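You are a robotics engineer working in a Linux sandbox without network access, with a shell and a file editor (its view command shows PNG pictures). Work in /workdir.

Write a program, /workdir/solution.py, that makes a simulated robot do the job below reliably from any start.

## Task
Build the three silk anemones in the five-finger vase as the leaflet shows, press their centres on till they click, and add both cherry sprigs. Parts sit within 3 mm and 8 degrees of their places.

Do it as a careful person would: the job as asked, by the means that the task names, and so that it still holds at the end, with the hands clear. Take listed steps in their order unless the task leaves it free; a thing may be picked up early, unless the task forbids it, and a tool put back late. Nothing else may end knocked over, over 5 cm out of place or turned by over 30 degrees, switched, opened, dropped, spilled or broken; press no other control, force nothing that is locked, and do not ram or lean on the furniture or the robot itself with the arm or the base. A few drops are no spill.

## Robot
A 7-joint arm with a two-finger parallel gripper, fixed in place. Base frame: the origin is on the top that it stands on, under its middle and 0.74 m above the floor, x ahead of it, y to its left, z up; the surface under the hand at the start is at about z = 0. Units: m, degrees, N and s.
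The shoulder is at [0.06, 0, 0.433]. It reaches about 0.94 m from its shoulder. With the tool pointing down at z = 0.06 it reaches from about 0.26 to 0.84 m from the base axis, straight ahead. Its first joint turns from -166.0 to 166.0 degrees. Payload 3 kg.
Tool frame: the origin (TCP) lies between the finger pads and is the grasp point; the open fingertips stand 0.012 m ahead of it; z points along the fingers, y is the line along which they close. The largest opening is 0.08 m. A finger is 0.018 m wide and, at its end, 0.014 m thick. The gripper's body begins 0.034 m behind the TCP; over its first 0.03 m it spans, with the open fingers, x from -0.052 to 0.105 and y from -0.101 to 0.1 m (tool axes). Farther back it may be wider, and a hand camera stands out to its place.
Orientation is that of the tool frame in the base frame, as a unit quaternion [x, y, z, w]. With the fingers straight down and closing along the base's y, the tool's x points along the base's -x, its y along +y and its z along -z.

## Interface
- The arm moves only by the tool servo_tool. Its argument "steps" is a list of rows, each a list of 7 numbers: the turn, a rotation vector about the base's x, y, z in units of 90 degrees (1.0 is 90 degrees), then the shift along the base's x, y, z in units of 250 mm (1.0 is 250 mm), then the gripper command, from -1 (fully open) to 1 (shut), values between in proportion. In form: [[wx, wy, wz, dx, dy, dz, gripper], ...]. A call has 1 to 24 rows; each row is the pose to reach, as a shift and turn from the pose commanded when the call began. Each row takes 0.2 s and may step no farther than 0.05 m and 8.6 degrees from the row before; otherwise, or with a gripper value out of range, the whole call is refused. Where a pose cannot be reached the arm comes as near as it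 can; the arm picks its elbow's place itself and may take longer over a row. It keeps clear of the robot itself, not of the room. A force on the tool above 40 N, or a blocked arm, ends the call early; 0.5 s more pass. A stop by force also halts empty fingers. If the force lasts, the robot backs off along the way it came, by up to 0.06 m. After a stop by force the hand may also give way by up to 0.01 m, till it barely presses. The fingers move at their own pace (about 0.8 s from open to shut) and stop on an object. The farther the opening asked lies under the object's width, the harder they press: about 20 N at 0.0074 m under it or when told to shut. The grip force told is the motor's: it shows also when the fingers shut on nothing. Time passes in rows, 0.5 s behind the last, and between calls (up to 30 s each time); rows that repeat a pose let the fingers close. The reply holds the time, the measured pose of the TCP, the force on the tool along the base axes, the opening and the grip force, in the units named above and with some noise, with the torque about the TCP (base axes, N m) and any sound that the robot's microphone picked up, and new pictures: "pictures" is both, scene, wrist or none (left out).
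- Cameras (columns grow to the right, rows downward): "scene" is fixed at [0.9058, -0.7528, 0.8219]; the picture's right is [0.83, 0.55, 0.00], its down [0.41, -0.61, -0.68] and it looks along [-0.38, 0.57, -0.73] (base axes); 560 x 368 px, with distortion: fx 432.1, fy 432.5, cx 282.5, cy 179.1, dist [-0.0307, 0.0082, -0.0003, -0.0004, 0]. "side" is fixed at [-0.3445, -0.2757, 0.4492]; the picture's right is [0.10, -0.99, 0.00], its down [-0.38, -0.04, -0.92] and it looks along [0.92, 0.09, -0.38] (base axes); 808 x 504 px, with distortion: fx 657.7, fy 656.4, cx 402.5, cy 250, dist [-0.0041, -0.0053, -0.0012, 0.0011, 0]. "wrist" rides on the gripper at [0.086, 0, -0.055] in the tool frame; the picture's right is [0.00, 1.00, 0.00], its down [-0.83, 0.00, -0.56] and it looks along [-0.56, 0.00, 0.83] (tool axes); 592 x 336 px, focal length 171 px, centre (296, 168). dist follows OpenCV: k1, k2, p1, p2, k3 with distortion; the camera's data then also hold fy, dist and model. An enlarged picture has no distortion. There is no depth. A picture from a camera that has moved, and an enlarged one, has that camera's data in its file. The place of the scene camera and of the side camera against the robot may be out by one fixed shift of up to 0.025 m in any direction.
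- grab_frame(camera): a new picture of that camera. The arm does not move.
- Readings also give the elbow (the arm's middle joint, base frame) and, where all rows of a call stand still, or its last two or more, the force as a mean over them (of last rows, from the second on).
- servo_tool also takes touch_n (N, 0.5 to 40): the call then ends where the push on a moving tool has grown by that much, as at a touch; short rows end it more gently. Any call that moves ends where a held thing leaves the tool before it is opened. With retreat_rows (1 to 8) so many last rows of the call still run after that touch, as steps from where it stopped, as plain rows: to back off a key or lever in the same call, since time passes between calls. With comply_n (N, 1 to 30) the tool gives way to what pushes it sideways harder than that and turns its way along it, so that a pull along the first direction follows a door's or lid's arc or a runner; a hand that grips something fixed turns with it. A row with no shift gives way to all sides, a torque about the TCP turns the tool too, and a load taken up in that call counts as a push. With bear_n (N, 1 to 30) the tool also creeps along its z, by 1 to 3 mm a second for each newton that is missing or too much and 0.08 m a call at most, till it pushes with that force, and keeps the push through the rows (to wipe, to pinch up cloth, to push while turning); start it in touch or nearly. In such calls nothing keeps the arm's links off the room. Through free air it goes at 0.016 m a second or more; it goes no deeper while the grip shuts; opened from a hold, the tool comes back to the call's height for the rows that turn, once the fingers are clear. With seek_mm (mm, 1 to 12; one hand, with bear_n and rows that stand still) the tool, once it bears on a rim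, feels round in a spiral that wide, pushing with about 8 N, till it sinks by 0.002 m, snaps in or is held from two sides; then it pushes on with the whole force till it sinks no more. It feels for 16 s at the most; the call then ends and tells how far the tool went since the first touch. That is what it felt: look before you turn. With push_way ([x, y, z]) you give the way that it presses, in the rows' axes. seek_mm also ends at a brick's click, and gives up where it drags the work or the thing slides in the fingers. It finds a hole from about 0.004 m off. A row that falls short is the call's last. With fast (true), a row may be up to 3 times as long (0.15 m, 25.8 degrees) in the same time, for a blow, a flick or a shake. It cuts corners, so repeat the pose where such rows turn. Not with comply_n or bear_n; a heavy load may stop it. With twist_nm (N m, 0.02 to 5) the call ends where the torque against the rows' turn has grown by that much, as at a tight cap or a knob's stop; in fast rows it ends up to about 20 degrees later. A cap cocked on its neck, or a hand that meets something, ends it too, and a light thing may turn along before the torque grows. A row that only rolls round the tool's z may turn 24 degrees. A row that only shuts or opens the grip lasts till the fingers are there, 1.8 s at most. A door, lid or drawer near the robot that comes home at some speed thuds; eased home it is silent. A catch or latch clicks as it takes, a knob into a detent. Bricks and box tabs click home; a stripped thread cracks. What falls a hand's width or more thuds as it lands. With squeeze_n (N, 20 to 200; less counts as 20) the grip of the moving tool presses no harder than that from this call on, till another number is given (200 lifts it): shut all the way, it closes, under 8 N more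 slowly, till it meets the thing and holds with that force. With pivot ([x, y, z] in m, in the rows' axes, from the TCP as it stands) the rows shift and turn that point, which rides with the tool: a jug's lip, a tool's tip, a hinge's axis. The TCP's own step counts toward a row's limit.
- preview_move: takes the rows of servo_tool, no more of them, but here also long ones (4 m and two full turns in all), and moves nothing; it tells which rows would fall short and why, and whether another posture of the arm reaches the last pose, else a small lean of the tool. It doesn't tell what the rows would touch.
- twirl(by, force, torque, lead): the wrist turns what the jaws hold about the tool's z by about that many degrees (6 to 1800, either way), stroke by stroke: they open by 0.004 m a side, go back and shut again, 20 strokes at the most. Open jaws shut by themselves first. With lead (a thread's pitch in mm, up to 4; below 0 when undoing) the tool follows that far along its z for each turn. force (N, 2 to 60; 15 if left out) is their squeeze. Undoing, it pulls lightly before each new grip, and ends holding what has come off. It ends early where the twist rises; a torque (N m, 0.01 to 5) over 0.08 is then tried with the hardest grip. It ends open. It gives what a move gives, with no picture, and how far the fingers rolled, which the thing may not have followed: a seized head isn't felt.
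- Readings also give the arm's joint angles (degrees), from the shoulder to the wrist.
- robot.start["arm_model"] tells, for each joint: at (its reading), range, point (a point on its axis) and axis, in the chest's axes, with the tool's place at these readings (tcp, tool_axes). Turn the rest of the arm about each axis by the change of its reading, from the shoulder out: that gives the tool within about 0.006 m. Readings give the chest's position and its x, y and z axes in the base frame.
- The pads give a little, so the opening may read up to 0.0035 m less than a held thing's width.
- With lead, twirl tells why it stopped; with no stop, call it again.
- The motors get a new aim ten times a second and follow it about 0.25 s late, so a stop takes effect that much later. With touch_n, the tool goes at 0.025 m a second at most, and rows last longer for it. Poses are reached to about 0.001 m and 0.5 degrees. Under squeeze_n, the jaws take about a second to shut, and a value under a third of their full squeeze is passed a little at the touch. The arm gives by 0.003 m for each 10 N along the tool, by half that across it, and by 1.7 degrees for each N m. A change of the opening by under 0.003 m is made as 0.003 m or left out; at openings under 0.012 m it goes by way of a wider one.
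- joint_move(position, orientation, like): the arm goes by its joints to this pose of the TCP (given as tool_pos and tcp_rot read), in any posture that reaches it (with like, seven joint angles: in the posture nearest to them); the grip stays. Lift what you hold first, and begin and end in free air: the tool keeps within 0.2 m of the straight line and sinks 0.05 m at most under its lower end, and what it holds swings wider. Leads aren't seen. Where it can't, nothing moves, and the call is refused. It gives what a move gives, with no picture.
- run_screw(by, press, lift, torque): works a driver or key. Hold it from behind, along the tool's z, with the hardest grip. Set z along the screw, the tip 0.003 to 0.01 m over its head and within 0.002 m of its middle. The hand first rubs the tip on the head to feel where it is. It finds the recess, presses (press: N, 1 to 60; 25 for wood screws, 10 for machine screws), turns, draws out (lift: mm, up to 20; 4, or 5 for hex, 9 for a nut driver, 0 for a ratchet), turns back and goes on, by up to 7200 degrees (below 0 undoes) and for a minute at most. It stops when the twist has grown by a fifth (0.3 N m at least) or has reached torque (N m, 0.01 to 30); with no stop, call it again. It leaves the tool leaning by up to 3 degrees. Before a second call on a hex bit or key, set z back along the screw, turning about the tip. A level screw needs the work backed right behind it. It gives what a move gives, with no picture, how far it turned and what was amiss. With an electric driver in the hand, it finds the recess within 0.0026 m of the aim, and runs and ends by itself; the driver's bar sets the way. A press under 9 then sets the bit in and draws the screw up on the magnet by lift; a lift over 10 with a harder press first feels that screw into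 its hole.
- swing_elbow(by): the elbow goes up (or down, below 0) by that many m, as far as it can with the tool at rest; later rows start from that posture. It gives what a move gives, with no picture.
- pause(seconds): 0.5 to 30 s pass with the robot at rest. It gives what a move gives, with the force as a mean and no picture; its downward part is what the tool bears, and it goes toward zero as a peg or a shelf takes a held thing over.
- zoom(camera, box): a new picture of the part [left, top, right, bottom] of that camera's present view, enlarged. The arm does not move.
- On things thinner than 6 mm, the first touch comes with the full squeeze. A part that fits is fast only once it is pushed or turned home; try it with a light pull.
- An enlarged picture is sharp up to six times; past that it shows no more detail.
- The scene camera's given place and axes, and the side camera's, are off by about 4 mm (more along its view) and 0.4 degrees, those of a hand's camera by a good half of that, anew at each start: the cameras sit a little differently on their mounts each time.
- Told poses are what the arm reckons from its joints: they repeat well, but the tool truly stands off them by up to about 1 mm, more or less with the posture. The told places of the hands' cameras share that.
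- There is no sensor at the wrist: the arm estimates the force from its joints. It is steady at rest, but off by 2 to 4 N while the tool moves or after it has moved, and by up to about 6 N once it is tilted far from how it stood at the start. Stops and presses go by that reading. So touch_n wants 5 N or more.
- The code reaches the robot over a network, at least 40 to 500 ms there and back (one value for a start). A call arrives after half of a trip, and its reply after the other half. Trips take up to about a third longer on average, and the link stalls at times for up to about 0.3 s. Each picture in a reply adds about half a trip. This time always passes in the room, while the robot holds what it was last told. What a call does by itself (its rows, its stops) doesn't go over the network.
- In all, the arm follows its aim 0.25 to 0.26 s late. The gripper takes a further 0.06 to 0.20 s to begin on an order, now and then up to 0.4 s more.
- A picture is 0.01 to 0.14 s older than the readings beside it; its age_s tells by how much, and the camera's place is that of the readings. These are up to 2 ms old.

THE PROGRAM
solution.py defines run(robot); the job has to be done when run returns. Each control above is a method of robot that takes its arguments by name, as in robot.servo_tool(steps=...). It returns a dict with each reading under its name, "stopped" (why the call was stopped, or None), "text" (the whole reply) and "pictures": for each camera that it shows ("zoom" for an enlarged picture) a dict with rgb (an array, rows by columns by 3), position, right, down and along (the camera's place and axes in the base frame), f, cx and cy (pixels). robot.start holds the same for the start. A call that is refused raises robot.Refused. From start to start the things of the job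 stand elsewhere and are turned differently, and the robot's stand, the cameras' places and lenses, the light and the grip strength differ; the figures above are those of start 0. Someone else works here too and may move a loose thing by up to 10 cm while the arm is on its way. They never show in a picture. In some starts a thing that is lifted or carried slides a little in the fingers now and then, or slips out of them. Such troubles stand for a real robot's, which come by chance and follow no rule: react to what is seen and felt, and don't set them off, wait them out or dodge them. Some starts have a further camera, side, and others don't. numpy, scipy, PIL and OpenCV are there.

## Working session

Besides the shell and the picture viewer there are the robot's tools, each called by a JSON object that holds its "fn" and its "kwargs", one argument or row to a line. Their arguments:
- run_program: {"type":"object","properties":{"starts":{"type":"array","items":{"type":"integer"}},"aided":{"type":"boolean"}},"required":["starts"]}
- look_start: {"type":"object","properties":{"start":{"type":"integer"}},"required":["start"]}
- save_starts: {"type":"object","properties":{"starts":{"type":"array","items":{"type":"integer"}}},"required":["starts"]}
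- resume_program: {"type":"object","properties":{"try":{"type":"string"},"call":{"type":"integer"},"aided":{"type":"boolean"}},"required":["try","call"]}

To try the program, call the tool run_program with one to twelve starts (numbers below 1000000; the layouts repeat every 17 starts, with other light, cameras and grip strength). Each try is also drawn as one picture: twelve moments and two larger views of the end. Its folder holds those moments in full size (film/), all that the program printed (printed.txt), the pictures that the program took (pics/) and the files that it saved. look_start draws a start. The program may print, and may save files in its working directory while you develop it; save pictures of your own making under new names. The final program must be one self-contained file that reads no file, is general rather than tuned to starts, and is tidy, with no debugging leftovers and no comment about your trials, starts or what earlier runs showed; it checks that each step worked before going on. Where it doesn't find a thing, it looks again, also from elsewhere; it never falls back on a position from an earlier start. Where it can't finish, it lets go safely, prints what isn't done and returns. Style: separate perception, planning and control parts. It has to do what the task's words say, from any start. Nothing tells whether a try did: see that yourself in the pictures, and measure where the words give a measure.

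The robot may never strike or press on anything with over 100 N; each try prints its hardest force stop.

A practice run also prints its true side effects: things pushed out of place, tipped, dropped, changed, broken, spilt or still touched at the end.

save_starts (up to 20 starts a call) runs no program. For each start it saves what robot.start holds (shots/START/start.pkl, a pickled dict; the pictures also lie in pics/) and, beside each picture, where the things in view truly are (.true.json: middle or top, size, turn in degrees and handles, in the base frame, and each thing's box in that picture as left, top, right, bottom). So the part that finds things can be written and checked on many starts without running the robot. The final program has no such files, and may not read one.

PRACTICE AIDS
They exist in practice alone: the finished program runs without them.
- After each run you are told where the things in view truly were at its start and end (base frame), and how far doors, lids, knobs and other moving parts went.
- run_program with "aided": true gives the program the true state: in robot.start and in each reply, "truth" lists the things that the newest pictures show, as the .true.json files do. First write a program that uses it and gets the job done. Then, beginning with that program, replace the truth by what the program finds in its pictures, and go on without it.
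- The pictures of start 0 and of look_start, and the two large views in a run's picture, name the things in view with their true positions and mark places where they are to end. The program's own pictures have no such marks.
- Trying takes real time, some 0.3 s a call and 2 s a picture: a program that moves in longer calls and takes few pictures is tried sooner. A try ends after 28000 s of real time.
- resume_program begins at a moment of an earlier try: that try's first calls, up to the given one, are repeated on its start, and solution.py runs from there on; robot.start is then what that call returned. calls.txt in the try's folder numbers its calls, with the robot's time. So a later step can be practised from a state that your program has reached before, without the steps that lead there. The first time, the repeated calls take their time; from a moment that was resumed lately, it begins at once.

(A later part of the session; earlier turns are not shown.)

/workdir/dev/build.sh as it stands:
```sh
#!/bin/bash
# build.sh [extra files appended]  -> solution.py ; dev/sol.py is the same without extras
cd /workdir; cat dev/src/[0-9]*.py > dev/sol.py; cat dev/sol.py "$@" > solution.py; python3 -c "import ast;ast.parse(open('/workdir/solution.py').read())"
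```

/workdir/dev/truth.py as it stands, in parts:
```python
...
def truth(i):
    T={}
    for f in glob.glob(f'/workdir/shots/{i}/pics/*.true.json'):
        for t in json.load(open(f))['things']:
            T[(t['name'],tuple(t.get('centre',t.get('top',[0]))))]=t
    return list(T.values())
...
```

```bash
cd /workdir && cat dev/src/30_kinematics.py dev/src/40_control.py dev/t_survey.py dev/fake.py
```

```text
# ======================================================================================
# Planning: the arm's kinematics and its shape
# ======================================================================================

def spins(axis, angles):
    """Rotations about one axis by many angles."""
    k = np.cross(np.eye(3), axis)
    angles = np.asarray(angles)[..., None, None]
    return np.eye(3) + np.sin(angles) * k + (1 - np.cos(angles)) * (k @ k)


def apply(rotations, vectors):
    return (rotations @ np.asarray(vectors)[..., None])[..., 0]


def swing(axis, start, end):
    """Angle about the axis that turns start towards end."""
    start, end = (v - np.multiply.outer(v @ axis, axis) for v in (start, end))
    return np.arctan2(np.cross(start, end) @ axis, np.sum(start * end, -1))


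def swings_to_dot(axis, vector, other, value):
    """Both angles about the axis after which vector . other is the value; NaN if none."""
    fixed = (vector @ axis) * (other @ axis)
    size = np.linalg.norm(np.cross(vector, axis), axis=-1) * np.linalg.norm(np.cross(other, axis), axis=-1)
    ratio = (value - fixed) / np.maximum(size, 1e-12)
    spread = np.where(np.abs(ratio) <= 1, np.arccos(np.clip(ratio, -1, 1)), np.nan)
    middle = swing(axis, vector, other)
    return middle + spread, middle - spread


class Kinematics:
    """Forward and inverse kinematics from the arm's own description; angles in radians."""

    SQUARE = np.radians([0.0, 0.0, 0.0, 90.0, 0.0, 90.0, 0.0])   # upper arm up, forearm level
    ROLLS = np.radians(np.arange(-204.0, 119.0, 4.0))
    # Spheres round the links in the square posture: link, middle from the shoulder, radius.
    SPHERES = np.array([
        (0, 0.0, 0.0, -0.27, 0.075), (0, -0.07, 0.0, -0.29, 0.085), (0, 0.0, 0.0, -0.21, 0.066),
        (0, 0.0, 0.0, -0.15, 0.063), (1, 0.0, -0.02, -0.08, 0.064), (1, 0.0, -0.03, 0.0, 0.063),
        (1, 0.0, -0.075, 0.0, 0.06), (2, 0.0, 0.03, 0.0, 0.063), (2, 0.0, 0.075, 0.0, 0.06),
        (2, 0.0, 0.02, 0.08, 0.064), (2, 0.0, 0.0, 0.16, 0.062),
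        (3, 0.0, 0.0, 0.23, 0.065), (3, 0.083, 0.06, 0.316, 0.062), (4, 0.083, -0.06, 0.316, 0.062),
        (4, 0.17, 0.0, 0.398, 0.065), (5, 0.24, 0.0, 0.398, 0.06), (5, 0.3, 0.05, 0.398, 0.05),
        (5, 0.35, 0.08, 0.398, 0.04), (5, 0.4, 0.085, 0.398, 0.04), (5, 0.4665, 0.078, 0.398, 0.056),
        (5, 0.4665, 0.035, 0.398, 0.056), (6, 0.4665, -0.005, 0.398, 0.056),
        (6, 0.51, -0.005, 0.398, 0.056), (6, 0.5545, 0.0, 0.435, 0.05), (6, 0.5545, 0.0, 0.385, 0.05)])
    TRUNK, FOREARM = slice(0, 11), slice(16, None)

    def __init__(self, start):
        model = start["arm_model"]
        chest = Pose(np.array(start["chest position"]), np.array(start["chest axes"]).T)
        self.limits = np.radians(model["range"])
        self.rest = np.radians(model["at"])
        self.points = chest.to_base(model["point"])
        self.axes = unit(np.array(model["axis"]) @ chest.R.T)
        self.tool = Pose(chest.to_base(model["tcp"]), chest.R @ np.array(model["tool_axes"]).T)
        R, t = self.links(self.SQUARE)
        self.tool = Pose(R[7] @ self.tool.p + t[7], R[7] @ self.tool.R)
        self.points, self.axes = apply(R[:7], self.points) + t[:7], apply(R[:7], self.axes)
        self.rest = self.SQUARE
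        self.shoulder, self.elbow, self.wrist = self.points[[1, 3, 5]]

    def links(self, q):
        """Turn and shift of the base and of each link."""
        q = np.asarray(q)
        R, t = [np.broadcast_to(np.eye(3), q.shape[:-1] + (3, 3))], [np.zeros(q.shape[:-1] + (3,))]
        for i in range(7):
            step = spins(self.axes[i], q[..., i] - self.rest[i])
            t.append(t[-1] + apply(R[-1], self.points[i] - step @ self.points[i]))
            R.append(R[-1] @ step)
        return np.stack(R, -3), np.stack(t, -2)

    def forward(self, q):
        R, t = self.links(q)
        return Pose(R[..., 7, :, :] @ self.tool.p + t[..., 7, :], R[..., 7, :, :] @ self.tool.R)

    def spheres(self, q):
        R, t = self.links(q)
        link = self.SPHERES[:, 0].astype(int)
        return apply(R[..., link, :, :], self.shoulder + self.SPHERES[:, 1:4]) + t[..., link, :]

    def inverse(self, pose, margin=np.radians(1.5), rolls=ROLLS):
        """The postures that reach the pose, one row each, sampled over the last joint."""
        a, shoulder, wrist = self.axes, self.shoulder, self.wrist
        whole = pose.R @ self.tool.R.T
        undo = spins(a[6], -rolls)
        R = whole @ undo
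        centre = pose.p + (self.points[6] + undo @ (wrist - self.points[6]) - self.tool.p) @ whole.T
        upper, fore = shoulder - self.elbow, wrist - self.elbow
        span = np.sum((centre - shoulder) ** 2, -1)
        bends = swings_to_dot(a[3], fore, upper, (upper @ upper + fore @ fore - span) / 2)
        seen = apply(np.swapaxes(R, -1, -2), shoulder - centre)
        found = []
        for q4 in bends:
            R4 = spins(a[3], q4)
            held = self.elbow + np.swapaxes(R4, -1, -2) @ upper - wrist
            for q6 in swings_to_dot(a[5], seen, a[4], held @ a[4]):
                R6 = spins(a[5], q6)
                q5 = swing(a[4], apply(R6, seen), held)
                R123 = R @ np.swapaxes(R4 @ spins(a[4], q5) @ R6, -1, -2)
                arm = R123 @ a[2]
                for q2 in swings_to_dot(a[1], a[2], a[0], arm @ a[0]):
                    R2 = spins(a[1], q2)
                    q1 = swing(a[0], R2 @ a[2], arm)
                    rest = np.swapaxes(spins(a[0], q1) @ R2, -1, -2) @ R123
                    q3 = swing(a[2], a[1], rest @ a[1])
                    found.append(np.stack([q1, q2, q3, q4, q5, q6, rolls], -1))
        q = np.concatenate(found) + self.SQUARE
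        middle = self.limits.mean(1)
        q = (q - middle + np.pi) % (2 * np.pi) - np.pi + middle
        return q[np.all((q > self.limits[:, 0] + margin) & (q < self.limits[:, 1] - margin), 1)]

    def strain(self, q):
        """Low for an upright, untwisted posture that is far from the joints' ends."""
        room = np.minimum(q - self.limits[:, 0], self.limits[:, 1] - q)
        tight = np.maximum(0, 1 - room / np.radians(10)) ** 2
        stretched = np.maximum(0, 1 - (q[..., 3] - np.radians(27)) / np.radians(25)) ** 2
        lean = np.sin(q[..., 1]) * np.sin(q[..., 2])
        return 0.25 * q[..., 2] ** 2 + 6 * lean ** 2 + 0.25 * q[..., 4] ** 2 + tight.sum(-1) + stretched


def hand_boxes(opening):
    """The hand as boxes in the tool frame: low corner and high corner. The first two are the pads."""
    y = opening / 2
    fingers = [((-0.009, y, -0.009), (0.009, y + 0.015, 0.012)),
               ((-0.0105, y, -0.02), (0.0105, y + 0.023, -0.005)),
               ((-0.0105, y, -0.036), (0.0105, y + 0.027, -0.018))]
    boxes = []
    for low, high in fingers:
        boxes += [(low, high), ((low[0], -high[1], low[2]), (high[0], -low[1], high[2]))]
    return np.array(boxes + [
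        ((-0.021, -0.102, -0.125), (0.021, 0.104, -0.034)), ((-0.031, -0.05, -0.11), (0.031, 0.05, -0.06)),
        ((-0.053, -0.03, -0.082), (-0.02, 0.03, -0.044)), ((0.074, -0.014, -0.085), (0.107, 0.014, -0.046)),
        ((0.02, -0.007, -0.102), (0.08, 0.007, -0.068)), ((-0.044, -0.044, -0.17), (0.044, 0.044, -0.106)),
        ((0.0, -0.086, -0.152), (0.075, 0.0, -0.106))])


CORNERS = np.array([(i, j, k) for i in (0, 1) for j in (0, 1) for k in (0, 1)])


def box_gaps(boxes, points):
    """Distance from each point (last axis but one) to the nearest of the boxes."""
    best = np.full(points.shape[:-1], np.inf, np.float32)
    points = points.astype(np.float32)
    for low, high in boxes.astype(np.float32):
        out = np.maximum(np.maximum(low - points, points - high), 0)
        np.minimum(best, np.einsum("...i,...i->...", out, out), out=best)
    return np.sqrt(best)


def balls(points, radius):
    points = np.reshape(points, (-1, 3))
    return np.column_stack([points, np.broadcast_to(radius, len(points))])


def robot_stand():
    """The plate that carries the arm and the round foot under it, as spheres."""
    corner = np.array([-0.235, -0.118, 0.086])
    plate = sheet(corner, [0.378, 0, 0], [0, 0.325, 0], 0.014)
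    rim = np.any((plate[:, :2] < plate[:, :2].min(0) + 1e-6) | (plate[:, :2] > plate[:, :2].max(0) - 1e-6), 1)
    top = sheet(corner - [0, 0, 0.012] + [0.02, 0.02, 0], [0.338, 0, 0], [0, 0.285, 0], 0.03)
    foot = circle(np.array([0.0, 0.0, 0.035]), UP, 0.105, 36)
    mast = segment([-0.19, 0.17, 0.1], [-0.19, 0.17, 0.9], 0.04)
    return np.vstack([balls(plate[rim], 0.016), balls(top, 0.03), balls(foot, 0.03), balls(mast, 0.04)])


class Space:
    """Obstacles (spheres, walls and the table top) and the gaps that the robot keeps from them."""

    ARM_MARGIN = 0.012       # extra room for the links, as the arm picks its elbow's place itself
    TABLE_CREDIT = 0.004     # the table's height is known better than the places of things

    def __init__(self, kinematics, spheres, walls=()):
        self.kin, self.spheres, self.walls = kinematics, spheres, list(walls)

    def _near(self, points, reach):
        points = points.reshape(-1, 3)
        centres = self.spheres[:, :3]
        inside = np.all((centres > points.min(0) - reach) & (centres < points.max(0) + reach), 1)
        return self.spheres[inside]

    def hand_gap(self, poses, opening, load=None, low_pads=False):
        """Least gap of the hand (and of the load's box) for each of many poses."""
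        boxes = hand_boxes(opening) if load is None else np.vstack([hand_boxes(opening), [load]])
        corners = boxes[:, CORNERS, np.arange(3)]
        corners = poses.p[:, None, None] + np.einsum("nij,bcj->nbci", poses.R, corners)
        gap = corners[:, 2 if low_pads else 0:, :, 2].min((1, 2)) + self.TABLE_CREDIT
        for point, normal in self.walls:
            gap = np.minimum(gap, ((corners - point) @ normal).min((1, 2)))
        for at in range(0, len(gap), 32):
            some = slice(at, at + 32)
            near = self._near(corners[some], 0.06)
            if len(near):
                local = (near[:, :3] - poses.p[some, None]) @ poses.R[some]
                gap[some] = np.minimum(gap[some], (box_gaps(boxes, local) - near[:, 3]).min(1))
        return np.minimum(gap, 0.05)

    def arm_gap(self, q, opening=0.08):
        """Least gap of the links from the room, and of the hand and forearm from the trunk."""
        kin = self.kin
        centres, radii = kin.spheres(q), kin.SPHERES[:, 4]
        trunk, moving = centres[:, kin.TRUNK], centres[:, kin.TRUNK.stop:]
        sizes = radii[kin.TRUNK.stop:] + self.ARM_MARGIN
        gap = (moving[..., 2] - sizes).min(1)
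        for point, normal in self.walls:
            gap = np.minimum(gap, ((moving - point) @ normal - sizes).min(1))
        near = self._near(moving, 0.13)
        if len(near):
            square = (moving ** 2).sum(-1)[..., None] + (near[:, :3] ** 2).sum(-1) - 2 * moving @ near[:, :3].T
            gap = np.minimum(gap, ((np.sqrt(np.maximum(square, 0)) - near[:, 3]).min(2) - sizes).min(1))
        apart = np.linalg.norm(centres[:, kin.FOREARM, None] - trunk[:, None], axis=-1)
        gap = np.minimum(gap, (apart - radii[kin.FOREARM, None] - radii[kin.TRUNK]).min((1, 2)) - 0.005)
        tool = kin.forward(q)
        own = box_gaps(hand_boxes(opening), (trunk - tool.p[:, None]) @ tool.R) - radii[kin.TRUNK]
        return np.minimum(np.minimum(gap, own.min(1) - 0.008), 0.05)

    def gap(self, q, opening, load=None):
        return np.minimum(self.arm_gap(q, opening), self.hand_gap(self.kin.forward(q), opening, load))

    def sight_gap(self, eyes, target):
        """How far the line from each eye to the target passes from the obstacles."""
        near = self._near(np.vstack([eyes, target]), 0.04)
        if not len(near):
            return np.full(len(eyes), 0.05)
        way = eyes - target
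        rel = near[:, :3] - target
        share = np.clip(rel @ way.T / np.sum(way * way, 1), 0, 1)
        return (np.linalg.norm(rel[:, None] - share[..., None] * way, axis=-1) - near[:, 3:]).min(0)

    def posture(self, poses, opening, near, need=0.003):
        """The best posture at the first pose from which the arm can follow the others: (cost, q)."""
        kin = self.kin
        q = kin.inverse(poses[0])
        if not len(q):
            return None
        cost = kin.strain(q) + 0.03 * np.sum((q - near) ** 2, 1)
        best = np.argsort(cost)[:24]
        q, cost = q[best], cost[best]
        gap = self.arm_gap(q, opening)
        for pose in poses[1:]:
            later = kin.inverse(pose)
            if not len(later):
                return None
            apart = np.abs(q[:, None] - later)
            apart[..., [0, 2]] *= np.clip(np.abs(q[:, None, 1:2]) * 2, 0.3, 1)
            follow = later[apart.max(2).argmin(1)]
            gap = np.minimum(gap, self.arm_gap(follow, opening))
            cost = cost + 0.5 * kin.strain(follow) + np.where(apart.max(2).min(1) > 0.45, np.inf, 0)
        cost = np.where(gap >= need, cost + np.maximum(0, 1 - gap / 0.025) ** 2, np.inf)
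        return (cost.min(), q[cost.argmin()]) if np.isfinite(cost.min()) else None


class PathPlanner:
    """Short ways through joint space, over lifted postures where the straight one is blocked."""

    MARGIN = 0.022

    def __init__(self, space, opening, load=None):
        self.space, self.kin, self.opening, self.load = space, space.kin, opening, load

    def _steps(self, a, b):
        lever = np.array([0.7, 0.7, 0.4, 0.5, 0.3, 0.35, 0.12])
        return np.linspace(a, b, int(np.abs(b - a) @ lever / 0.015) + 3)

    def _free(self, a, b, gap_a, gap_b):
        """Near an end that stands closer to things than the margin, that much gap will do."""
        q = self._steps(a, b)
        tool = self.kin.forward(q)
        ends = [np.linalg.norm(tool.p - tool.p[i], axis=1)
                + 0.1 * np.linalg.norm(tool.R - tool.R[i], axis=(1, 2)) for i in (0, -1)]
        need = np.minimum(self.MARGIN, np.minimum(gap_a + 0.12 * ends[0], gap_b + 0.12 * ends[1]) - 0.002)
        for some in (slice(2, None, 5), slice(None)):
            if len(q[some]) and np.any(self.space.gap(q[some], self.opening, self.load) < need[some]):
                return False
        return True

    def _lifted(self, q):
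        pose = self.kin.forward(q)
        out = unit((pose.p - self.kin.shoulder) * [1, 1, 0])
        reach = (pose.p - self.kin.shoulder) @ out
        upright = frame_about(-pose.R[:, 2]).T @ pose.R
        found = []
        for height in (0.05, 0.1, 0.16, 0.23, 0.32):
            ease = out * np.clip(np.clip(reach, 0.38, 0.65) - reach, -height, height)
            for option in (pose.shifted(UP * height), pose.shifted(-pose.R[:, 2] * height),
                           pose.shifted(UP * height + ease), Pose(pose.p + UP * height + ease, upright)):
                options = self.kin.inverse(option, np.radians(2.5))
                if len(options) and option.p[2] < 0.56:
                    found.append(options[(np.sum((options - q) ** 2, 1) + 0.3 * self.kin.strain(options)).argmin()])
        return found

    def _scattered(self, start, goal, count):
        random = np.random.default_rng(count)
        q = start + random.random((count, 1)) * (goal - start)
        q += random.normal(0, 1, (count, 7)) * [0.3, 0.35, 0.2, 0.4, 0.25, 0.4, 0.6]
        return list(np.clip(q, self.kin.limits[:, 0] + 0.05, self.kin.limits[:, 1] - 0.05))

    def _search(self, nodes):
        gaps = self.space.gap(nodes, self.opening, self.load)
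        keep = (gaps > 0.012) | (np.arange(len(nodes)) < 2)
        nodes, gaps = nodes[keep], gaps[keep]
        places = self.kin.forward(nodes).p
        length = (np.linalg.norm((nodes[:, None] - nodes) * [1, 1, 0.6, 0.8, 0.5, 0.6, 0.3], axis=-1)
                  + 4 * np.linalg.norm(places[:, None] - places, axis=-1) + 0.25)
        checked = set()
        for _ in range(160):
            cost, before = dijkstra(length, indices=0, return_predecessors=True)
            if not np.isfinite(cost[1]):
                return None
            way = [1]
            while way[0] != 0:
                way.insert(0, before[way[0]])
            for i, j in zip(way, way[1:]):
                if (i, j) not in checked and not self._free(nodes[i], nodes[j], gaps[i], gaps[j]):
                    length[i, j] = length[j, i] = 0
                    break
                checked.add((i, j))
            else:
                return list(nodes[way])
        return None

    def _hops(self, a, b):
        """Split a straight joint move till the tool stays near its straight line."""
        p = self.kin.forward(np.linspace(a, b, 9)).p
        bulge = np.linalg.norm(p - np.linspace(p[0], p[-1], 9), axis=1).max()
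        if bulge < 0.09 and p[:, 2].min() > min(p[0, 2], p[-1, 2]) - 0.025 and np.abs(b - a).max() < 2.4:
            return [b]
        return self._hops(a, (a + b) / 2) + self._hops((a + b) / 2, b)

    def plan(self, start, goal):
        """The postures to pass through, the goal last; None if there is no way."""
        gaps = self.space.gap(np.array([start, goal]), self.opening, self.load)
        way = [start, goal] if self._free(start, goal, *gaps) else None
        if way is None:
            nodes = [start, goal] + self._lifted(start) + self._lifted(goal)
            way = self._search(np.array(nodes)) or self._search(np.array(nodes + self._scattered(start, goal, 60)))
        return way and [q for a, b in zip(way, way[1:]) for q in self._hops(a, b)]

# ======================================================================================
# Control
# ======================================================================================

class Arm:
    """The robot's controls in metres and poses, with the pose it was last told kept track of."""

    FULL_OPENING = 0.08

    def __init__(self, robot):
        self.robot = robot
        self.heard = ""
        self._read(robot.start)
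        self.aim = self.pose
        self.asked = min(self.opening, self.FULL_OPENING)
        self.camera_error = np.zeros(6)
        self.lens = Picture(robot.start["pictures"]["wrist"])
        self.mount = Pose(self.pose.to_tool(self.lens.eye), self.pose.R.T @ self.lens.R)

    def _read(self, reply):
        self.pose = Pose(np.array(reply["tool_pos"], float), Rotation.from_quat(reply["tcp_rot"]).as_matrix())
        self.q = np.radians(reply["joint angles"])
        self.opening = reply["grip_width"]
        self.force = np.array(reply["contact_force"], float)
        self.text = reply["text"]
        self.heard += self.text

    def _servo(self, rows, end, **options):
        """Send the rows; True if all of them ran."""
        reply = self.robot.servo_tool(steps=[[float(x) for x in row] for row in rows], **options)
        self._read(reply)
        cut_short = bool(reply["stopped"]) or "out of reach" in self.text
        give = 0.003 + 0.0004 * np.linalg.norm(self.force)
        if cut_short or np.linalg.norm(self.pose.p - end.p) > give:
            self.aim = self.pose
            return False
        self.aim = end
        return True

    def _rows(self, target, step):
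        shift, spin = target.p - self.aim.p, rotvec_of(target.R @ self.aim.R.T)
        count = max(1, int(np.ceil(max(np.linalg.norm(shift) / step, np.degrees(np.linalg.norm(spin)) / 6))))
        grip = float(np.clip(1 - 2 * self.asked / self.FULL_OPENING, -1, 1))
        shares = np.arange(1, count + 1) / count
        return [[*(spin * s / (np.pi / 2)), *(shift * s / 0.25), grip] for s in shares], shift, spin

    def line(self, target, step=0.02, rest=1, **options):
        """Straight move; False if a touch, a force or the arm's reach ended it early."""
        while True:
            rows, shift, spin = self._rows(target, step)
            if len(rows) + rest <= 24:
                return self._servo(rows + rows[-1:] * rest, target, **options)
            share = min(20, len(rows) - 1) / len(rows)
            end = Pose(self.aim.p + shift * share, turn(spin * share) @ self.aim.R)
            if not self._servo(rows[:min(20, len(rows) - 1)], end, **options):
                return False

    def settle(self, target, within=0.0003, tries=3):
        """Go to the target and take out what the joints' friction leaves over."""
        if not self.line(target):
            return False
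        for _ in range(tries):
            miss = target.p - self.pose.p
            if np.linalg.norm(miss) < within * 1.5:
                break
            if not self.line(self.aim.shifted(miss * 0.8)):
                return False
        return True

    def can_reach(self, target):
        rows, _, _ = self._rows(target, 0.02)
        return "fall short" not in self.robot.preview_move(
            steps=[[float(x) for x in row] for row in rows[-24:]])["text"]

    def grip(self, opening, **options):
        self.asked = opening
        self.line(self.aim, rest=2, **options)

    def joint_move(self, pose, q):
        try:
            reply = self.robot.joint_move(position=[float(x) for x in pose.p],
                                          orientation=[float(x) for x in Rotation.from_matrix(pose.R).as_quat()],
                                          like=[float(x) for x in np.degrees(q)])
        except self.robot.Refused:
            return False
        self._read(reply)
        arrived = not reply["stopped"] and np.linalg.norm(self.pose.p - pose.p) < 0.004
        self.aim = pose if arrived else self.pose
        return arrived

    def eye_at(self, pose):
        return pose.p + pose.R @ self.mount.p

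    def look(self, points=None, least=1.0):
        """A picture of the hand's camera, enlarged so far as these points stay in it."""
        if points is None:
            data = self.robot.grab_frame(camera="wrist")["pictures"]["wrist"]
            return Picture(data, self.camera_error, self.pose, self.opening)
        lens = self.lens
        lens.told = Pose(self.eye_at(self.pose), self.pose.R @ self.mount.R)
        uv = np.clip(lens.correct(self.camera_error).project(np.reshape(points, (-1, 3))), 0, lens.size)
        zoom = np.clip((lens.size / np.maximum(np.ptp(uv, axis=0), 1)).min(), max(least, 1.05), 6.0)
        return self.look_at_box((uv.min(0) + uv.max(0)) / 2, zoom)

    def look_at_box(self, middle, zoom):
        half = self.lens.size / zoom / 2
        middle = np.clip(middle, half, self.lens.size - half)
        reply = self.robot.zoom(camera="wrist", box=[float(x) for x in (*(middle - half), *(middle + half))])
        return Picture(reply["pictures"]["zoom"], self.camera_error, self.pose, self.opening)

    def look_from_afar(self):
        """Pictures of the cameras that are fixed in the room."""
        names = [name for name in self.robot.start["pictures"] if name != "wrist"]
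        return [Picture(self.robot.grab_frame(camera=name)["pictures"][name]) for name in names]

import pickle
def run(robot):
    arm=Arm(robot); kin=Kinematics(robot.start)
    table=find_table([Picture(p) for k,p in robot.start['pictures'].items() if k!='side'])
    walls=[(table.place(0,s*table.half[1]),-s*table.across) for s in (1,-1)]
    walls=[w for w in walls if Space(kin,np.zeros((0,4)),[w]).gap(arm.q[None],0.08)[0]>0]
    lid=sheet(table.place(-table.half[0],-table.half[1])+UP*0.2,table.along*2*table.half[0],table.across*2*table.half[1],0.08)
    lid=lid[np.linalg.norm(lid[:,:2]-kin.shoulder[:2],axis=1)>0.2]
    space=Space(kin,np.vstack([robot_stand(),balls(lid,0.06)]),walls)
    pics=[]
    ax=table.along*np.sign(table.along@(table.middle-kin.shoulder))
    for u,v in [(0,1),(1,1),(1,-1),(0,-1),(-1,-1),(-1,1)]:
        target=table.middle+ax*u*table.half[0]*0.6+table.across*v*table.half[1]*0.5
        eye=table.middle+ax*u*table.half[0]*0.5+table.across*v*table.half[1]*0.3
        out=(eye-kin.shoulder)*[1,1,0]; r=np.linalg.norm(out); out/=r
        best=None
        if r<0.3: eye=eye+ax*(np.sqrt(0.3**2-(out@table.across*r)**2)-out@ax*r)
        for yaw in np.arctan2(ax[1],ax[0])+np.radians([90,-90]):
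          for h in (0.47,0.52):
            e=eye+UP*h; look=unit(target-e); f=heading(np.array(yaw))
            pitch=np.degrees(np.arctan2(look@f,-look[2]))-19.7
            R=tool_rotation(yaw,pitch); P=Pose(e-R@arm.mount.p,R)
            if space.hand_gap(Pose(P.p[None],P.R[None]),0.08)[0]<0.02: continue
            b=space.posture([P],0.08,arm.q,0.02)
            if b and (best is None or b[0]<best[0]): best=(b[0],b[1],P)
        if best is None: print('no pose',u,v); continue
        way=PathPlanner(space,0.08).plan(arm.q,best[1])
        if not way: print('no way',u,v); continue
        ok=all(arm.joint_move(kin.forward(q),q) for q in way)
        if not ok: print('failed',u,v,arm.text); continue
        uv=Picture(dict(robot.start['pictures']['wrist'],position=arm.eye_at(arm.pose),**dict(zip(('right','down','along'),(arm.pose.R@arm.mount.R).T)))).project(target)
        p=arm.look_at_box([uv[0],107],1.56); pics.append((p.data,p.tool.p,p.tool.R,p.opening))
    pickle.dump(pics,open('survey.pkl','wb'))
import sys,pickle,numpy as np,time,os
sys.path.insert(0,'/workdir'); import solution as S
class Fake:
    class Refused(Exception): pass
    def __init__(s,i): s.start=pickle.load(open(f'/workdir/shots/{i}/start.pkl','rb')); s.o=dict(s.start); s.n=0
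    def joint_move(s,position,orientation,like):
        s.o=dict(s.o); s.o.update({'tool_pos':position,'tcp_rot':orientation,'joint angles':like}); s.n+=1; return s.o
    def zoom(s,camera,box): print('  ',np.round(s.o['tool_pos'],2),np.round(s.o['joint angles']),s.n); return {'pictures':{'zoom':s.start['pictures']['wrist']}}
os.chdir('/tmp')
for i in map(int,sys.argv[1:]):
    t=time.time(); f=Fake(i); T=S.find_table([S.Picture(p) for k,p in f.start['pictures'].items() if k!='side']); print(i,T.middle.round(2),T.along.round(2),T.half.round(2)); S.run(f)
```

View /workdir/start0/pics/000_scene.png

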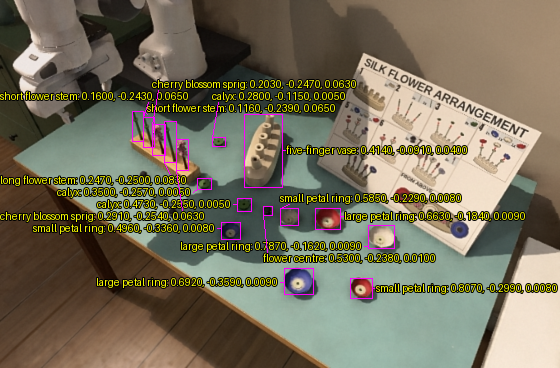

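View /workdir/dev/scenes_a.png

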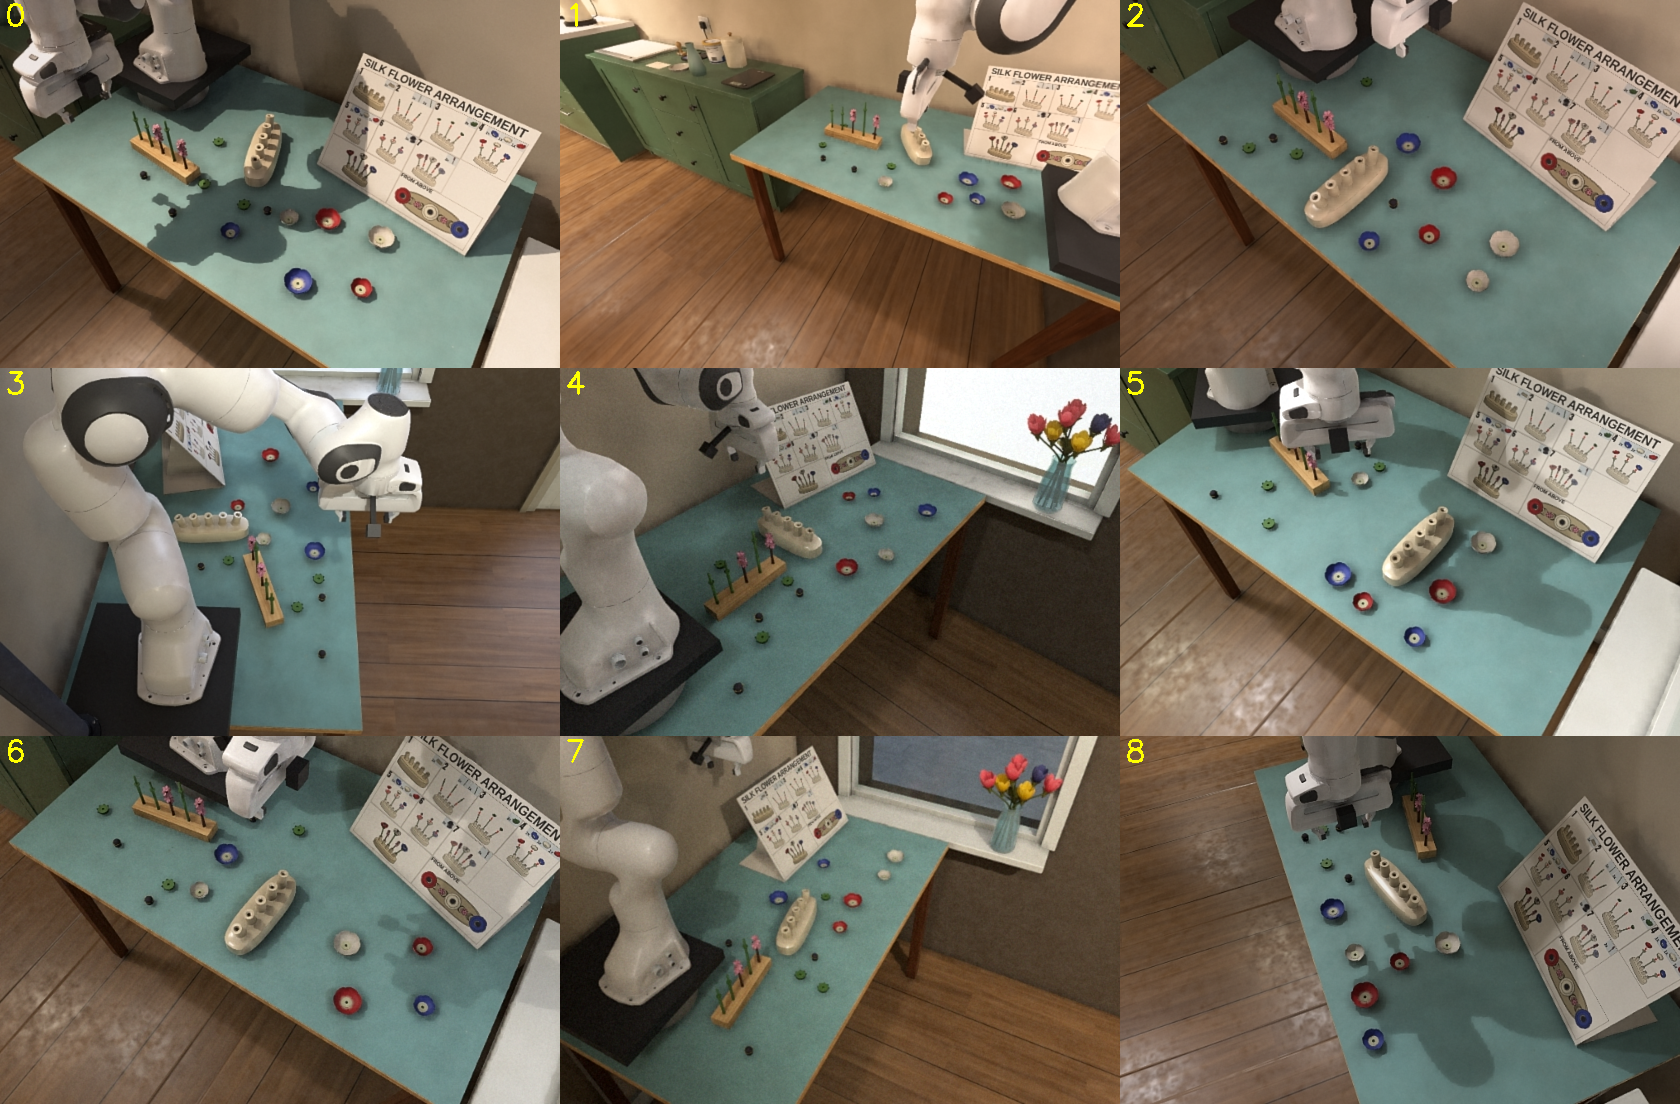

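View /workdir/dev/scenes_b.png

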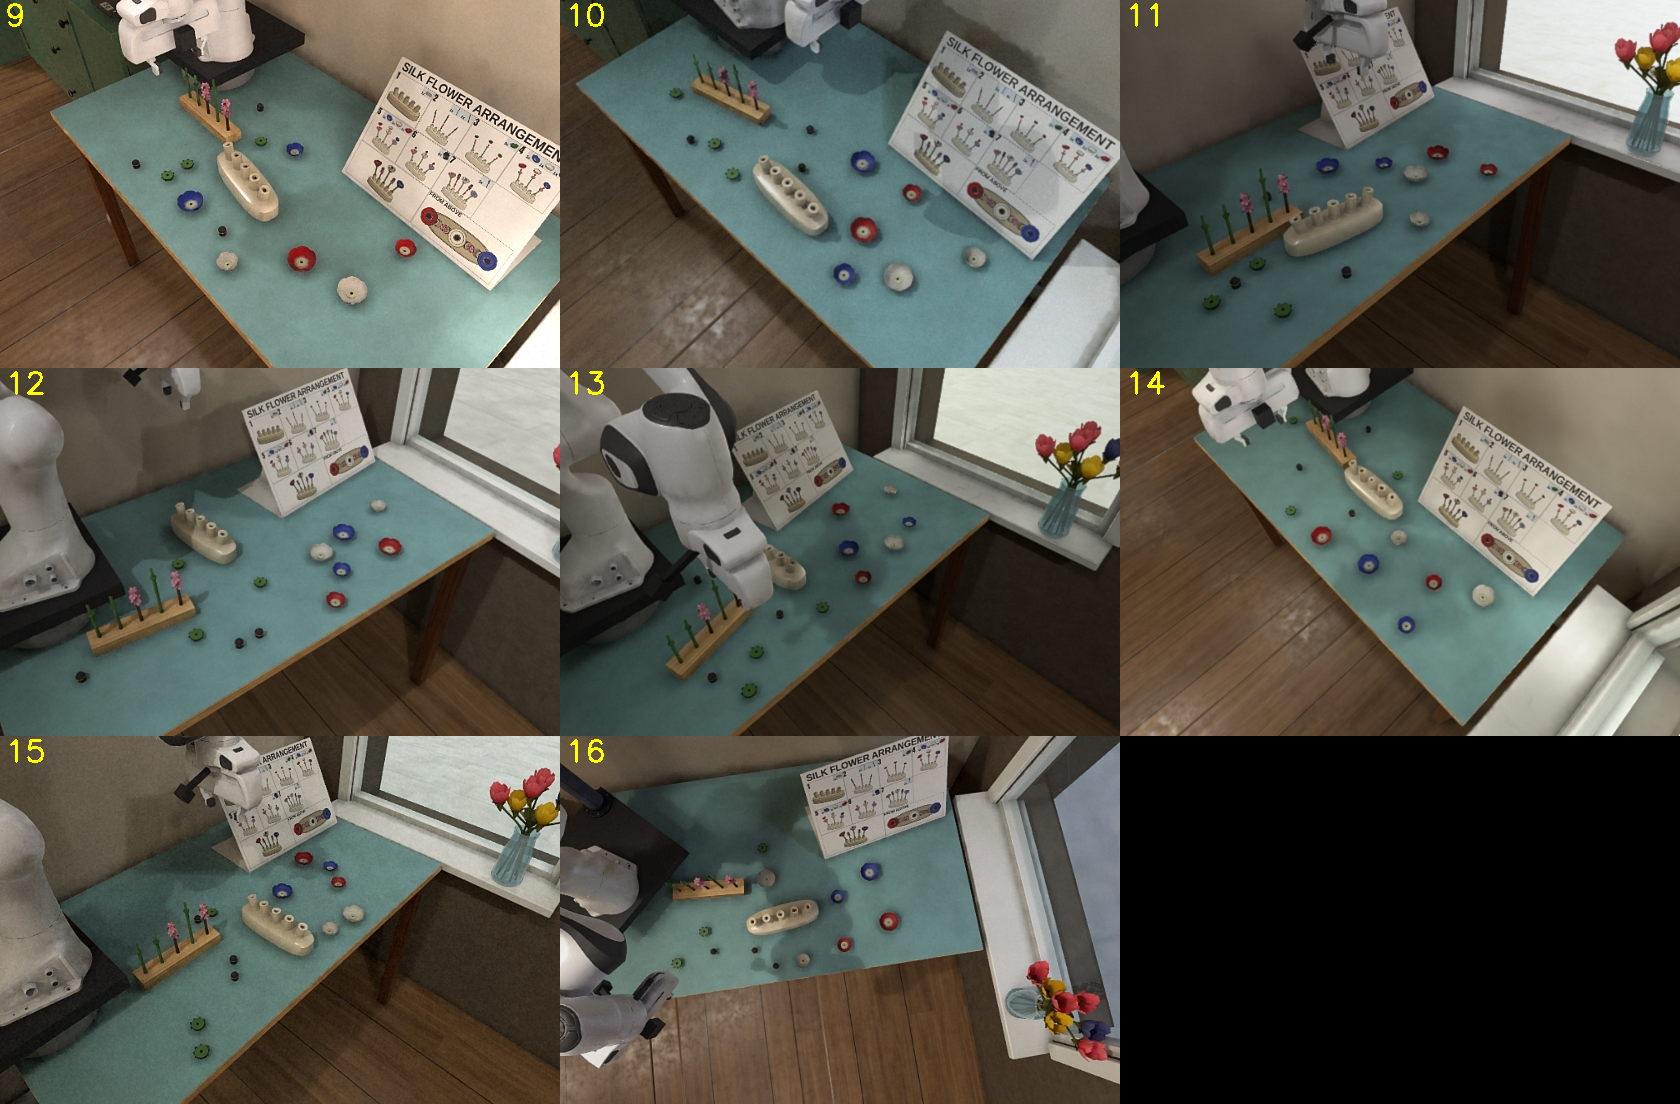

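```bash
cd /workdir && cat dev/truth.py dev/mont.py dev/ortho.py dev/geo.py; ls shots/0 shots/0/pics; python3 -c "
import sys; sys.path.insert(0,'dev')
from truth import truth
for t in truth(0): print(t)
"
```

```text
import json,glob,pickle,sys
def truth(i):
    T={}
    for f in glob.glob(f'/workdir/shots/{i}/pics/*.true.json'):
        for t in json.load(open(f))['things']:
            T[(t['name'],tuple(t.get('centre',t.get('top',[0]))))]=t
    return list(T.values())
if __name__=='__main__':
  for i in range(17):
    s=pickle.load(open(f'/workdir/shots/{i}/start.pkl','rb'))
    print('==',i,s['tool_pos'],s['tcp_rot'],s['chest position'],s['joint angles'], 'wf',s['pictures']['wrist']['f'], s['pictures']['wrist']['rgb'].shape)
    T=sorted(truth(i),key=lambda t:t['name'])
    print('  ','; '.join(f"{t['name'][:11]} {t['centre'][0]:.2f},{t['centre'][1]:.2f}"+(f",z{t['centre'][2]} yaw{t['yaw']}" if 'vase' in t['name'] or 'long' in t['name'] else '') for t in T))
import sys,cv2,numpy as np,glob
# mont.py cols scale files...
cols=int(sys.argv[1]); sc=float(sys.argv[2]); fs=sys.argv[3:]
ims=[]
for f in fs:
    i=cv2.imread(f); i=cv2.resize(i,None,fx=sc,fy=sc,interpolation=cv2.INTER_AREA if sc<1 else cv2.INTER_CUBIC)
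    cv2.putText(i,f.split('/')[-1][:-4],(4,14),0,0.5,(0,255,255),1); ims.append(i)
H=max(i.shape[0] for i in ims); W=max(i.shape[1] for i in ims)
rows=(len(ims)+cols-1)//cols
out=np.zeros((H*rows,W*cols,3),np.uint8)
for k,i in enumerate(ims): out[k//cols*H:k//cols*H+i.shape[0],k%cols*W:k%cols*W+i.shape[1]]=i
cv2.imwrite('/workdir/dev/m.png',out); print(out.shape)
import pickle,cv2,numpy as np,sys
sys.path.insert(0,'/workdir/dev')
from truth import truth
def projd(p,X):
    d=X-p['position']; z=d@p['along']; x=(d@p['right'])/z; y=(d@p['down'])/z
    if 'dist' in p:
        k1,k2,p1,p2,k3=p['dist']; r=x*x+y*y; f=1+k1*r+k2*r*r
        x,y=x*f+2*p1*x*y+p2*(r+2*x*x),y*f+p1*(r+2*y*y)+2*p2*x*y
    u=p['cx']+p['f']*x; v=p['cy']+p.get('fy',p['f'])*y
    u=np.where(z>0.01,u,-1e4)
    return np.stack([u,v],-1)
def ortho(p,z,x0=-0.3,x1=1.05,y0=-0.6,y1=0.7,s=400):
    xs=np.arange(x0,x1,1/s); ys=np.arange(y1,y0,-1/s)
    X=np.stack([*np.meshgrid(xs,ys),np.full((len(ys),len(xs)),z)],-1)
    uv=projd(p,X).astype(np.float32)
    im=cv2.remap(p['rgb'][:,:,::-1].copy(),uv[...,0]-.5,uv[...,1]-.5,cv2.INTER_LINEAR)
    for g in np.arange(-0.3,1.1,0.1):
        cv2.line(im,(int((g-x0)*s),0),(int((g-x0)*s),2000),(90,90,90) if abs(g)>0.01 else (0,255,255),1)
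    for g in np.arange(-0.7,1.1,0.1):
        cv2.line(im,(0,int((y1-g)*s)),(2000,int((y1-g)*s)),(90,90,90) if abs(g)>0.01 else (0,255,255),1)
    return im
if __name__=='__main__':
    ims=[]
    for i in [1,2,3,5,9,16]:
        s=pickle.load(open(f'shots/{i}/start.pkl','rb'))
        im=ortho(s['pictures']['scene'],0.0); cv2.putText(im,str(i),(5,25),0,1,(0,255,255),2)
        ims.append(im)
    cv2.imwrite('dev/m.png',np.vstack([np.hstack(ims[:3]),np.hstack(ims[3:])]))
import numpy as np,cv2,pickle,glob
from base import *
from scipy.optimize import least_squares
from scipy.ndimage import map_coordinates
def load(f): return pickle.load(open(f,'rb'))
s_,c_=0.5619,0.8272
MOUNT=np.array([[0,1,0],[-c_,0,-s_],[-s_,0,c_]]).T   # cols right, down, along in tool
MP=np.array([0.086,0,-0.055])
def camR(p): 
    M=np.stack([p['right'],p['down'],p['along']],1); u,_,v=np.linalg.svd(M); return u@v
def corr(p,c):
    Rc=camR(p); Rt=Rc@MOUNT.T
    Rn=Rt@rv(c[3:6])@MOUNT
    q=dict(p); q.update(position=p['position']+Rt@c[:3],right=Rn[:,0],down=Rn[:,1],along=Rn[:,2]); return q
def basis(n):
    a=np.cross(n,[0.3,0.9,0.1]); a/=np.linalg.norm(a); return a,np.cross(n,a)
def circle(c,n,r,k=48):
    a,b=basis(n); t=np.arange(k)*2*np.pi/k
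    return c+r*(np.outer(np.cos(t),a)+np.outer(np.sin(t),b))
def ray(p,u,v):
    return unit(p['along']+p['right']*(u-p['cx'])/p['f']+p['down']*(v-p['cy'])/p.get('fy',p['f']))
def hit(p,u,v,z):
    d=ray(p,u,v); return p['position']+d*(z-p['position'][2])/d[2]
def tri(obs):
    A=np.zeros((3,3)); b=np.zeros(3)
    for p,u,v in obs:
        d=ray(p,u,v); M=np.eye(3)-np.outer(d,d); A+=M; b+=M@p['position']
    return np.linalg.solve(A,b)
def edges(img,uv,nrm,rng,sign=0):
    s=np.arange(-rng,rng+.01,0.5)
    P=uv[:,None,:]+s[None,:,None]*nrm[:,None,:]
    pr=cv2.remap(img,(P[...,0]-.5).astype(np.float32),(P[...,1]-.5).astype(np.float32),cv2.INTER_LINEAR,borderMode=cv2.BORDER_REPLICATE)
    g=pr[:,2:]-pr[:,:-2]
    m=np.linalg.norm(g,axis=2) if sign==0 else np.maximum(sign*g.sum(2),0)
    k=np.clip(m.argmax(1),1,m.shape[1]-2); i=np.arange(len(k))
    a,b,c=m[i,k-1],m[i,k],m[i,k+1]
    d=np.clip(0.5*(a-c)/np.minimum(a-2*b+c,-1e-6),-1,1)
    off=s[1:-1][k]+0.5*d
    H,W=img.shape[:2]
    ok=(uv[:,0]>rng)&(uv[:,0]<W-rng)&(uv[:,1]>rng)&(uv[:,1]<H-rng)
    return uv+off[:,None]*nrm,b*ok
def normals(uv):
    t=np.roll(uv,-1,0)-np.roll(uv,1,0); n=np.stack([t[:,1],-t[:,0]],1); n/=np.linalg.norm(n,axis=1)[:,None]
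    if ((uv-uv.mean(0))*n).sum()<0: n=-n
    return n
def draw(p,curves,k=1):
    im=cv2.resize(p['rgb'][:,:,::-1].copy(),None,fx=k,fy=k,interpolation=cv2.INTER_CUBIC)
    for C in curves:
        for u,v in proj(p,C)*k:
            if abs(u)<1e4 and abs(v)<1e4: cv2.circle(im,(int(u),int(v)),0,(0,255,255),1)
    return im
shots/0:
pics
start.pkl

shots/0/pics:
000_scene.json
000_scene.png
000_scene.true.json
000_side.json
000_side.png
000_side.true.json
000_wrist.json
000_wrist.png
000_wrist.true.json
{'name': 'five-finger vase', 'centre': [0.414, -0.091, 0.04], 'size': [0.22, 0.076, 0.08], 'yaw': 113.0, 'tilt': 0, 'foot_top_z': [0.0, 0.08], 'box': [244, 114, 282, 187]}
{'name': 'short flower stem', 'centre': [0.116, -0.239, 0.065], 'size': [0.014, 0.014, 0.118], 'yaw': -5.0, 'tilt': 0, 'foot_top_z': [0.006, 0.124], 'box': [132, 111, 143, 141]}
{'name': 'calyx', 'centre': [0.28, -0.115, 0.005], 'size': [0.028, 0.028, 0.01], 'yaw': -140.0, 'tilt': 0, 'foot_top_z': [0.0, 0.01], 'box': [212, 137, 225, 146]}
{'name': 'large petal ring', 'centre': [0.663, -0.184, 0.009], 'size': [0.061, 0.058, 0.018], 'yaw': -86.0, 'tilt': 0, 'foot_top_z': [0.0, 0.018], 'box': [315, 208, 340, 229]}
{'name': 'small petal ring', 'centre': [0.807, -0.299, 0.008], 'size': [0.046, 0.044, 0.016], 'yaw': -158.0, 'tilt': 0, 'foot_top_z': [0.0, 0.016], 'box': [350, 278, 372, 298]}
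{'name': 'long flower stem', 'centre': [0.247, -0.25, 0.083], 'size': [0.014, 0.014, 0.154], 'yaw': -5.0, 'tilt': 0, 'foot_top_z': [0.006, 0.16], 'box': [164, 121, 176, 162]}
{'name': 'calyx', 'centre': [0.473, -0.255, 0.005], 'size': [0.028, 0.028, 0.01], 'yaw': -57.0, 'tilt': 0, 'foot_top_z': [0.0, 0.01], 'box': [237, 198, 251, 211]}
{'name': 'large petal ring', 'centre': [0.787, -0.162, 0.009], 'size': [0.061, 0.058, 0.018], 'yaw': 142.0, 'tilt': 0, 'foot_top_z': [0.0, 0.018], 'box': [368, 225, 394, 248]}
{'name': 'small petal ring', 'centre': [0.585, -0.229, 0.008], 'size': [0.046, 0.044, 0.016], 'yaw': 93.0, 'tilt': 0, 'foot_top_z': [0.0, 0.016], 'box': [280, 208, 298, 225]}
{'name': 'short flower stem', 'centre': [0.16, -0.243, 0.065], 'size': [0.014, 0.014, 0.118], 'yaw': -5.0, 'tilt': 0, 'foot_top_z': [0.006, 0.124], 'box': [143, 117, 154, 147]}
{'name': 'calyx', 'centre': [0.35, -0.257, 0.005], 'size': [0.028, 0.028, 0.01], 'yaw': 139.0, 'tilt': 0, 'foot_top_z': [0.0, 0.01], 'box': [197, 178, 211, 189]}
{'name': 'large petal ring', 'centre': [0.692, -0.359, 0.009], 'size': [0.061, 0.058, 0.018], 'yaw': 139.0, 'tilt': 0, 'foot_top_z': [0.0, 0.018], 'box': [284, 268, 313, 294]}
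{'name': 'small petal ring', 'centre': [0.496, -0.336, 0.008], 'size': [0.046, 0.044, 0.016], 'yaw': 37.0, 'tilt': 0, 'foot_top_z': [0.0, 0.016], 'box': [221, 222, 240, 239]}
{'name': 'cherry blossom sprig', 'centre': [0.291, -0.254, 0.063], 'size': [0.019, 0.019, 0.114], 'yaw': -5.0, 'tilt': 0, 'foot_top_z': [0.006, 0.12], 'box': [176, 139, 188, 170]}
{'name': 'cherry blossom sprig', 'centre': [0.203, -0.247, 0.063], 'size': [0.019, 0.019, 0.114], 'yaw': -5.0, 'tilt': 0, 'foot_top_z': [0.006, 0.12], 'box': [152, 124, 165, 155]}
{'name': 'flower centre', 'centre': [0.53, -0.238, 0.01], 'size': [0.018, 0.018, 0.02], 'yaw': 74.0, 'tilt': 0, 'foot_top_z': [0.0, 0.02], 'box': [263, 206, 272, 215]}
```

```bash
cd /workdir && python3 - <<'E'
s=open('dev/t_survey.py').read()
s=s.replace("        for yaw in np.arctan2","        if r>0.6: eye=eye-out*(r-0.6)\n        for yaw in np.arctan2")
open('dev/t_survey.py','w').write(s)
E
dev/build.sh dev/t_survey.py && python3 dev/fake.py 1 5 && python3 dev/truth.py | grep -o "five-finger[^;]*\|long flower[^;]*" | paste - -
```

```text
1 [ 0.6  -0.18  0.  ] [-1.    0.01  0.  ] [0.49 0.34]
   [ 0.59 -0.35  0.4 ] [-38.  21.   3.  94.   8.  72.  52.] 1
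   [ 0.62 -0.28  0.41] [-36.  16.  10. 100.  -1.  65.  64.] 2
   [ 0.66 -0.11  0.43] [-16.  14.  -2.  99.  25.  76.  64.] 3
   [ 0.6  -0.13  0.43] [-25.   7.   4. 109.  26.  75.  60.] 4
   [ 0.36 -0.13  0.43] [-34. -31.  -1. 148.  22.  80.  48.] 5
   [ 0.36 -0.35  0.45] [-45. -10.  -7. 126.   6.  74.  36.] 6
5 [0.37 0.35 0.  ] [-0.71 -0.7   0.  ] [0.6  0.35]
   [0.5  0.22 0.45] [ 27.  -8.  -3. 125.  11.  68.  64.] 1
   [0.58 0.32 0.45] [ 23.  12.   7. 100.   9.  71.  72.] 2
   [0.44 0.46 0.43] [ 45.   9.  -3. 109.  34.  67.  72.] 3
   [0.33 0.39 0.43] [ 51. -12.  -5. 134.  31.  61.  76.] 4
   [0.19 0.25 0.43] [ 45. -54.   1. 165.  30.  71.  80.] 5
   [0.37 0.1  0.45] [ 16. -37.  -4. 150.   8.  74.  56.] 6
five-finger 0.41,-0.09,z0.04 yaw113.0	long flower 0.25,-0.25,z0.083 yaw-5.0
five-finger 0.53,-0.18,z0.04 yaw122.0	long flower 0.71,-0.12,z0.083 yaw180.0
five-finger 0.39,-0.28,z0.04 yaw-91.0	long flower 0.23,-0.21,z0.083 yaw-3.0
five-finger 0.45,-0.01,z0.04 yaw95.0	long flower 0.30,-0.16,z0.083 yaw20.0
five-finger 0.52,0.07,z0.04 yaw-89.0	long flower 0.37,0.01,z0.083 yaw0.0
five-finger 0.57,0.39,z0.04 yaw-49.0	long flower 0.30,0.15,z0.083 yaw30.0
five-finger 0.36,-0.31,z0.04 yaw-93.0	long flower 0.06,-0.19,z0.083 yaw7.0
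five-finger 0.38,-0.20,z0.04 yaw11.0	long flower 0.16,-0.20,z0.083 yaw5.0
five-finger 0.46,-0.08,z0.04 yaw13.0	long flower 0.32,0.05,z0.083 yaw-10.0
five-finger 0.44,-0.24,z0.04 yaw-9.0	long flower 0.22,-0.16,z0.083 yaw-1.0
five-finger 0.48,-0.33,z0.04 yaw-4.0	long flower 0.20,-0.22,z0.083 yaw12.0
five-finger 0.37,-0.29,z0.04 yaw168.0	long flower 0.28,-0.19,z0.083 yaw0.0
five-finger 0.39,-0.00,z0.04 yaw-79.0	long flower 0.20,-0.18,z0.083 yaw-6.0
five-finger 0.36,-0.18,z0.04 yaw97.0	long flower 0.17,-0.25,z0.083 yaw14.0
five-finger 0.39,-0.20,z0.04 yaw-180.0	long flower 0.20,-0.17,z0.083 yaw-6.0
five-finger 0.52,-0.20,z0.04 yaw92.0	long flower 0.33,-0.09,z0.083 yaw-2.0
five-finger 0.48,0.23,z0.04 yaw-128.0	long flower 0.28,0.19,z0.083 yaw41.0
```

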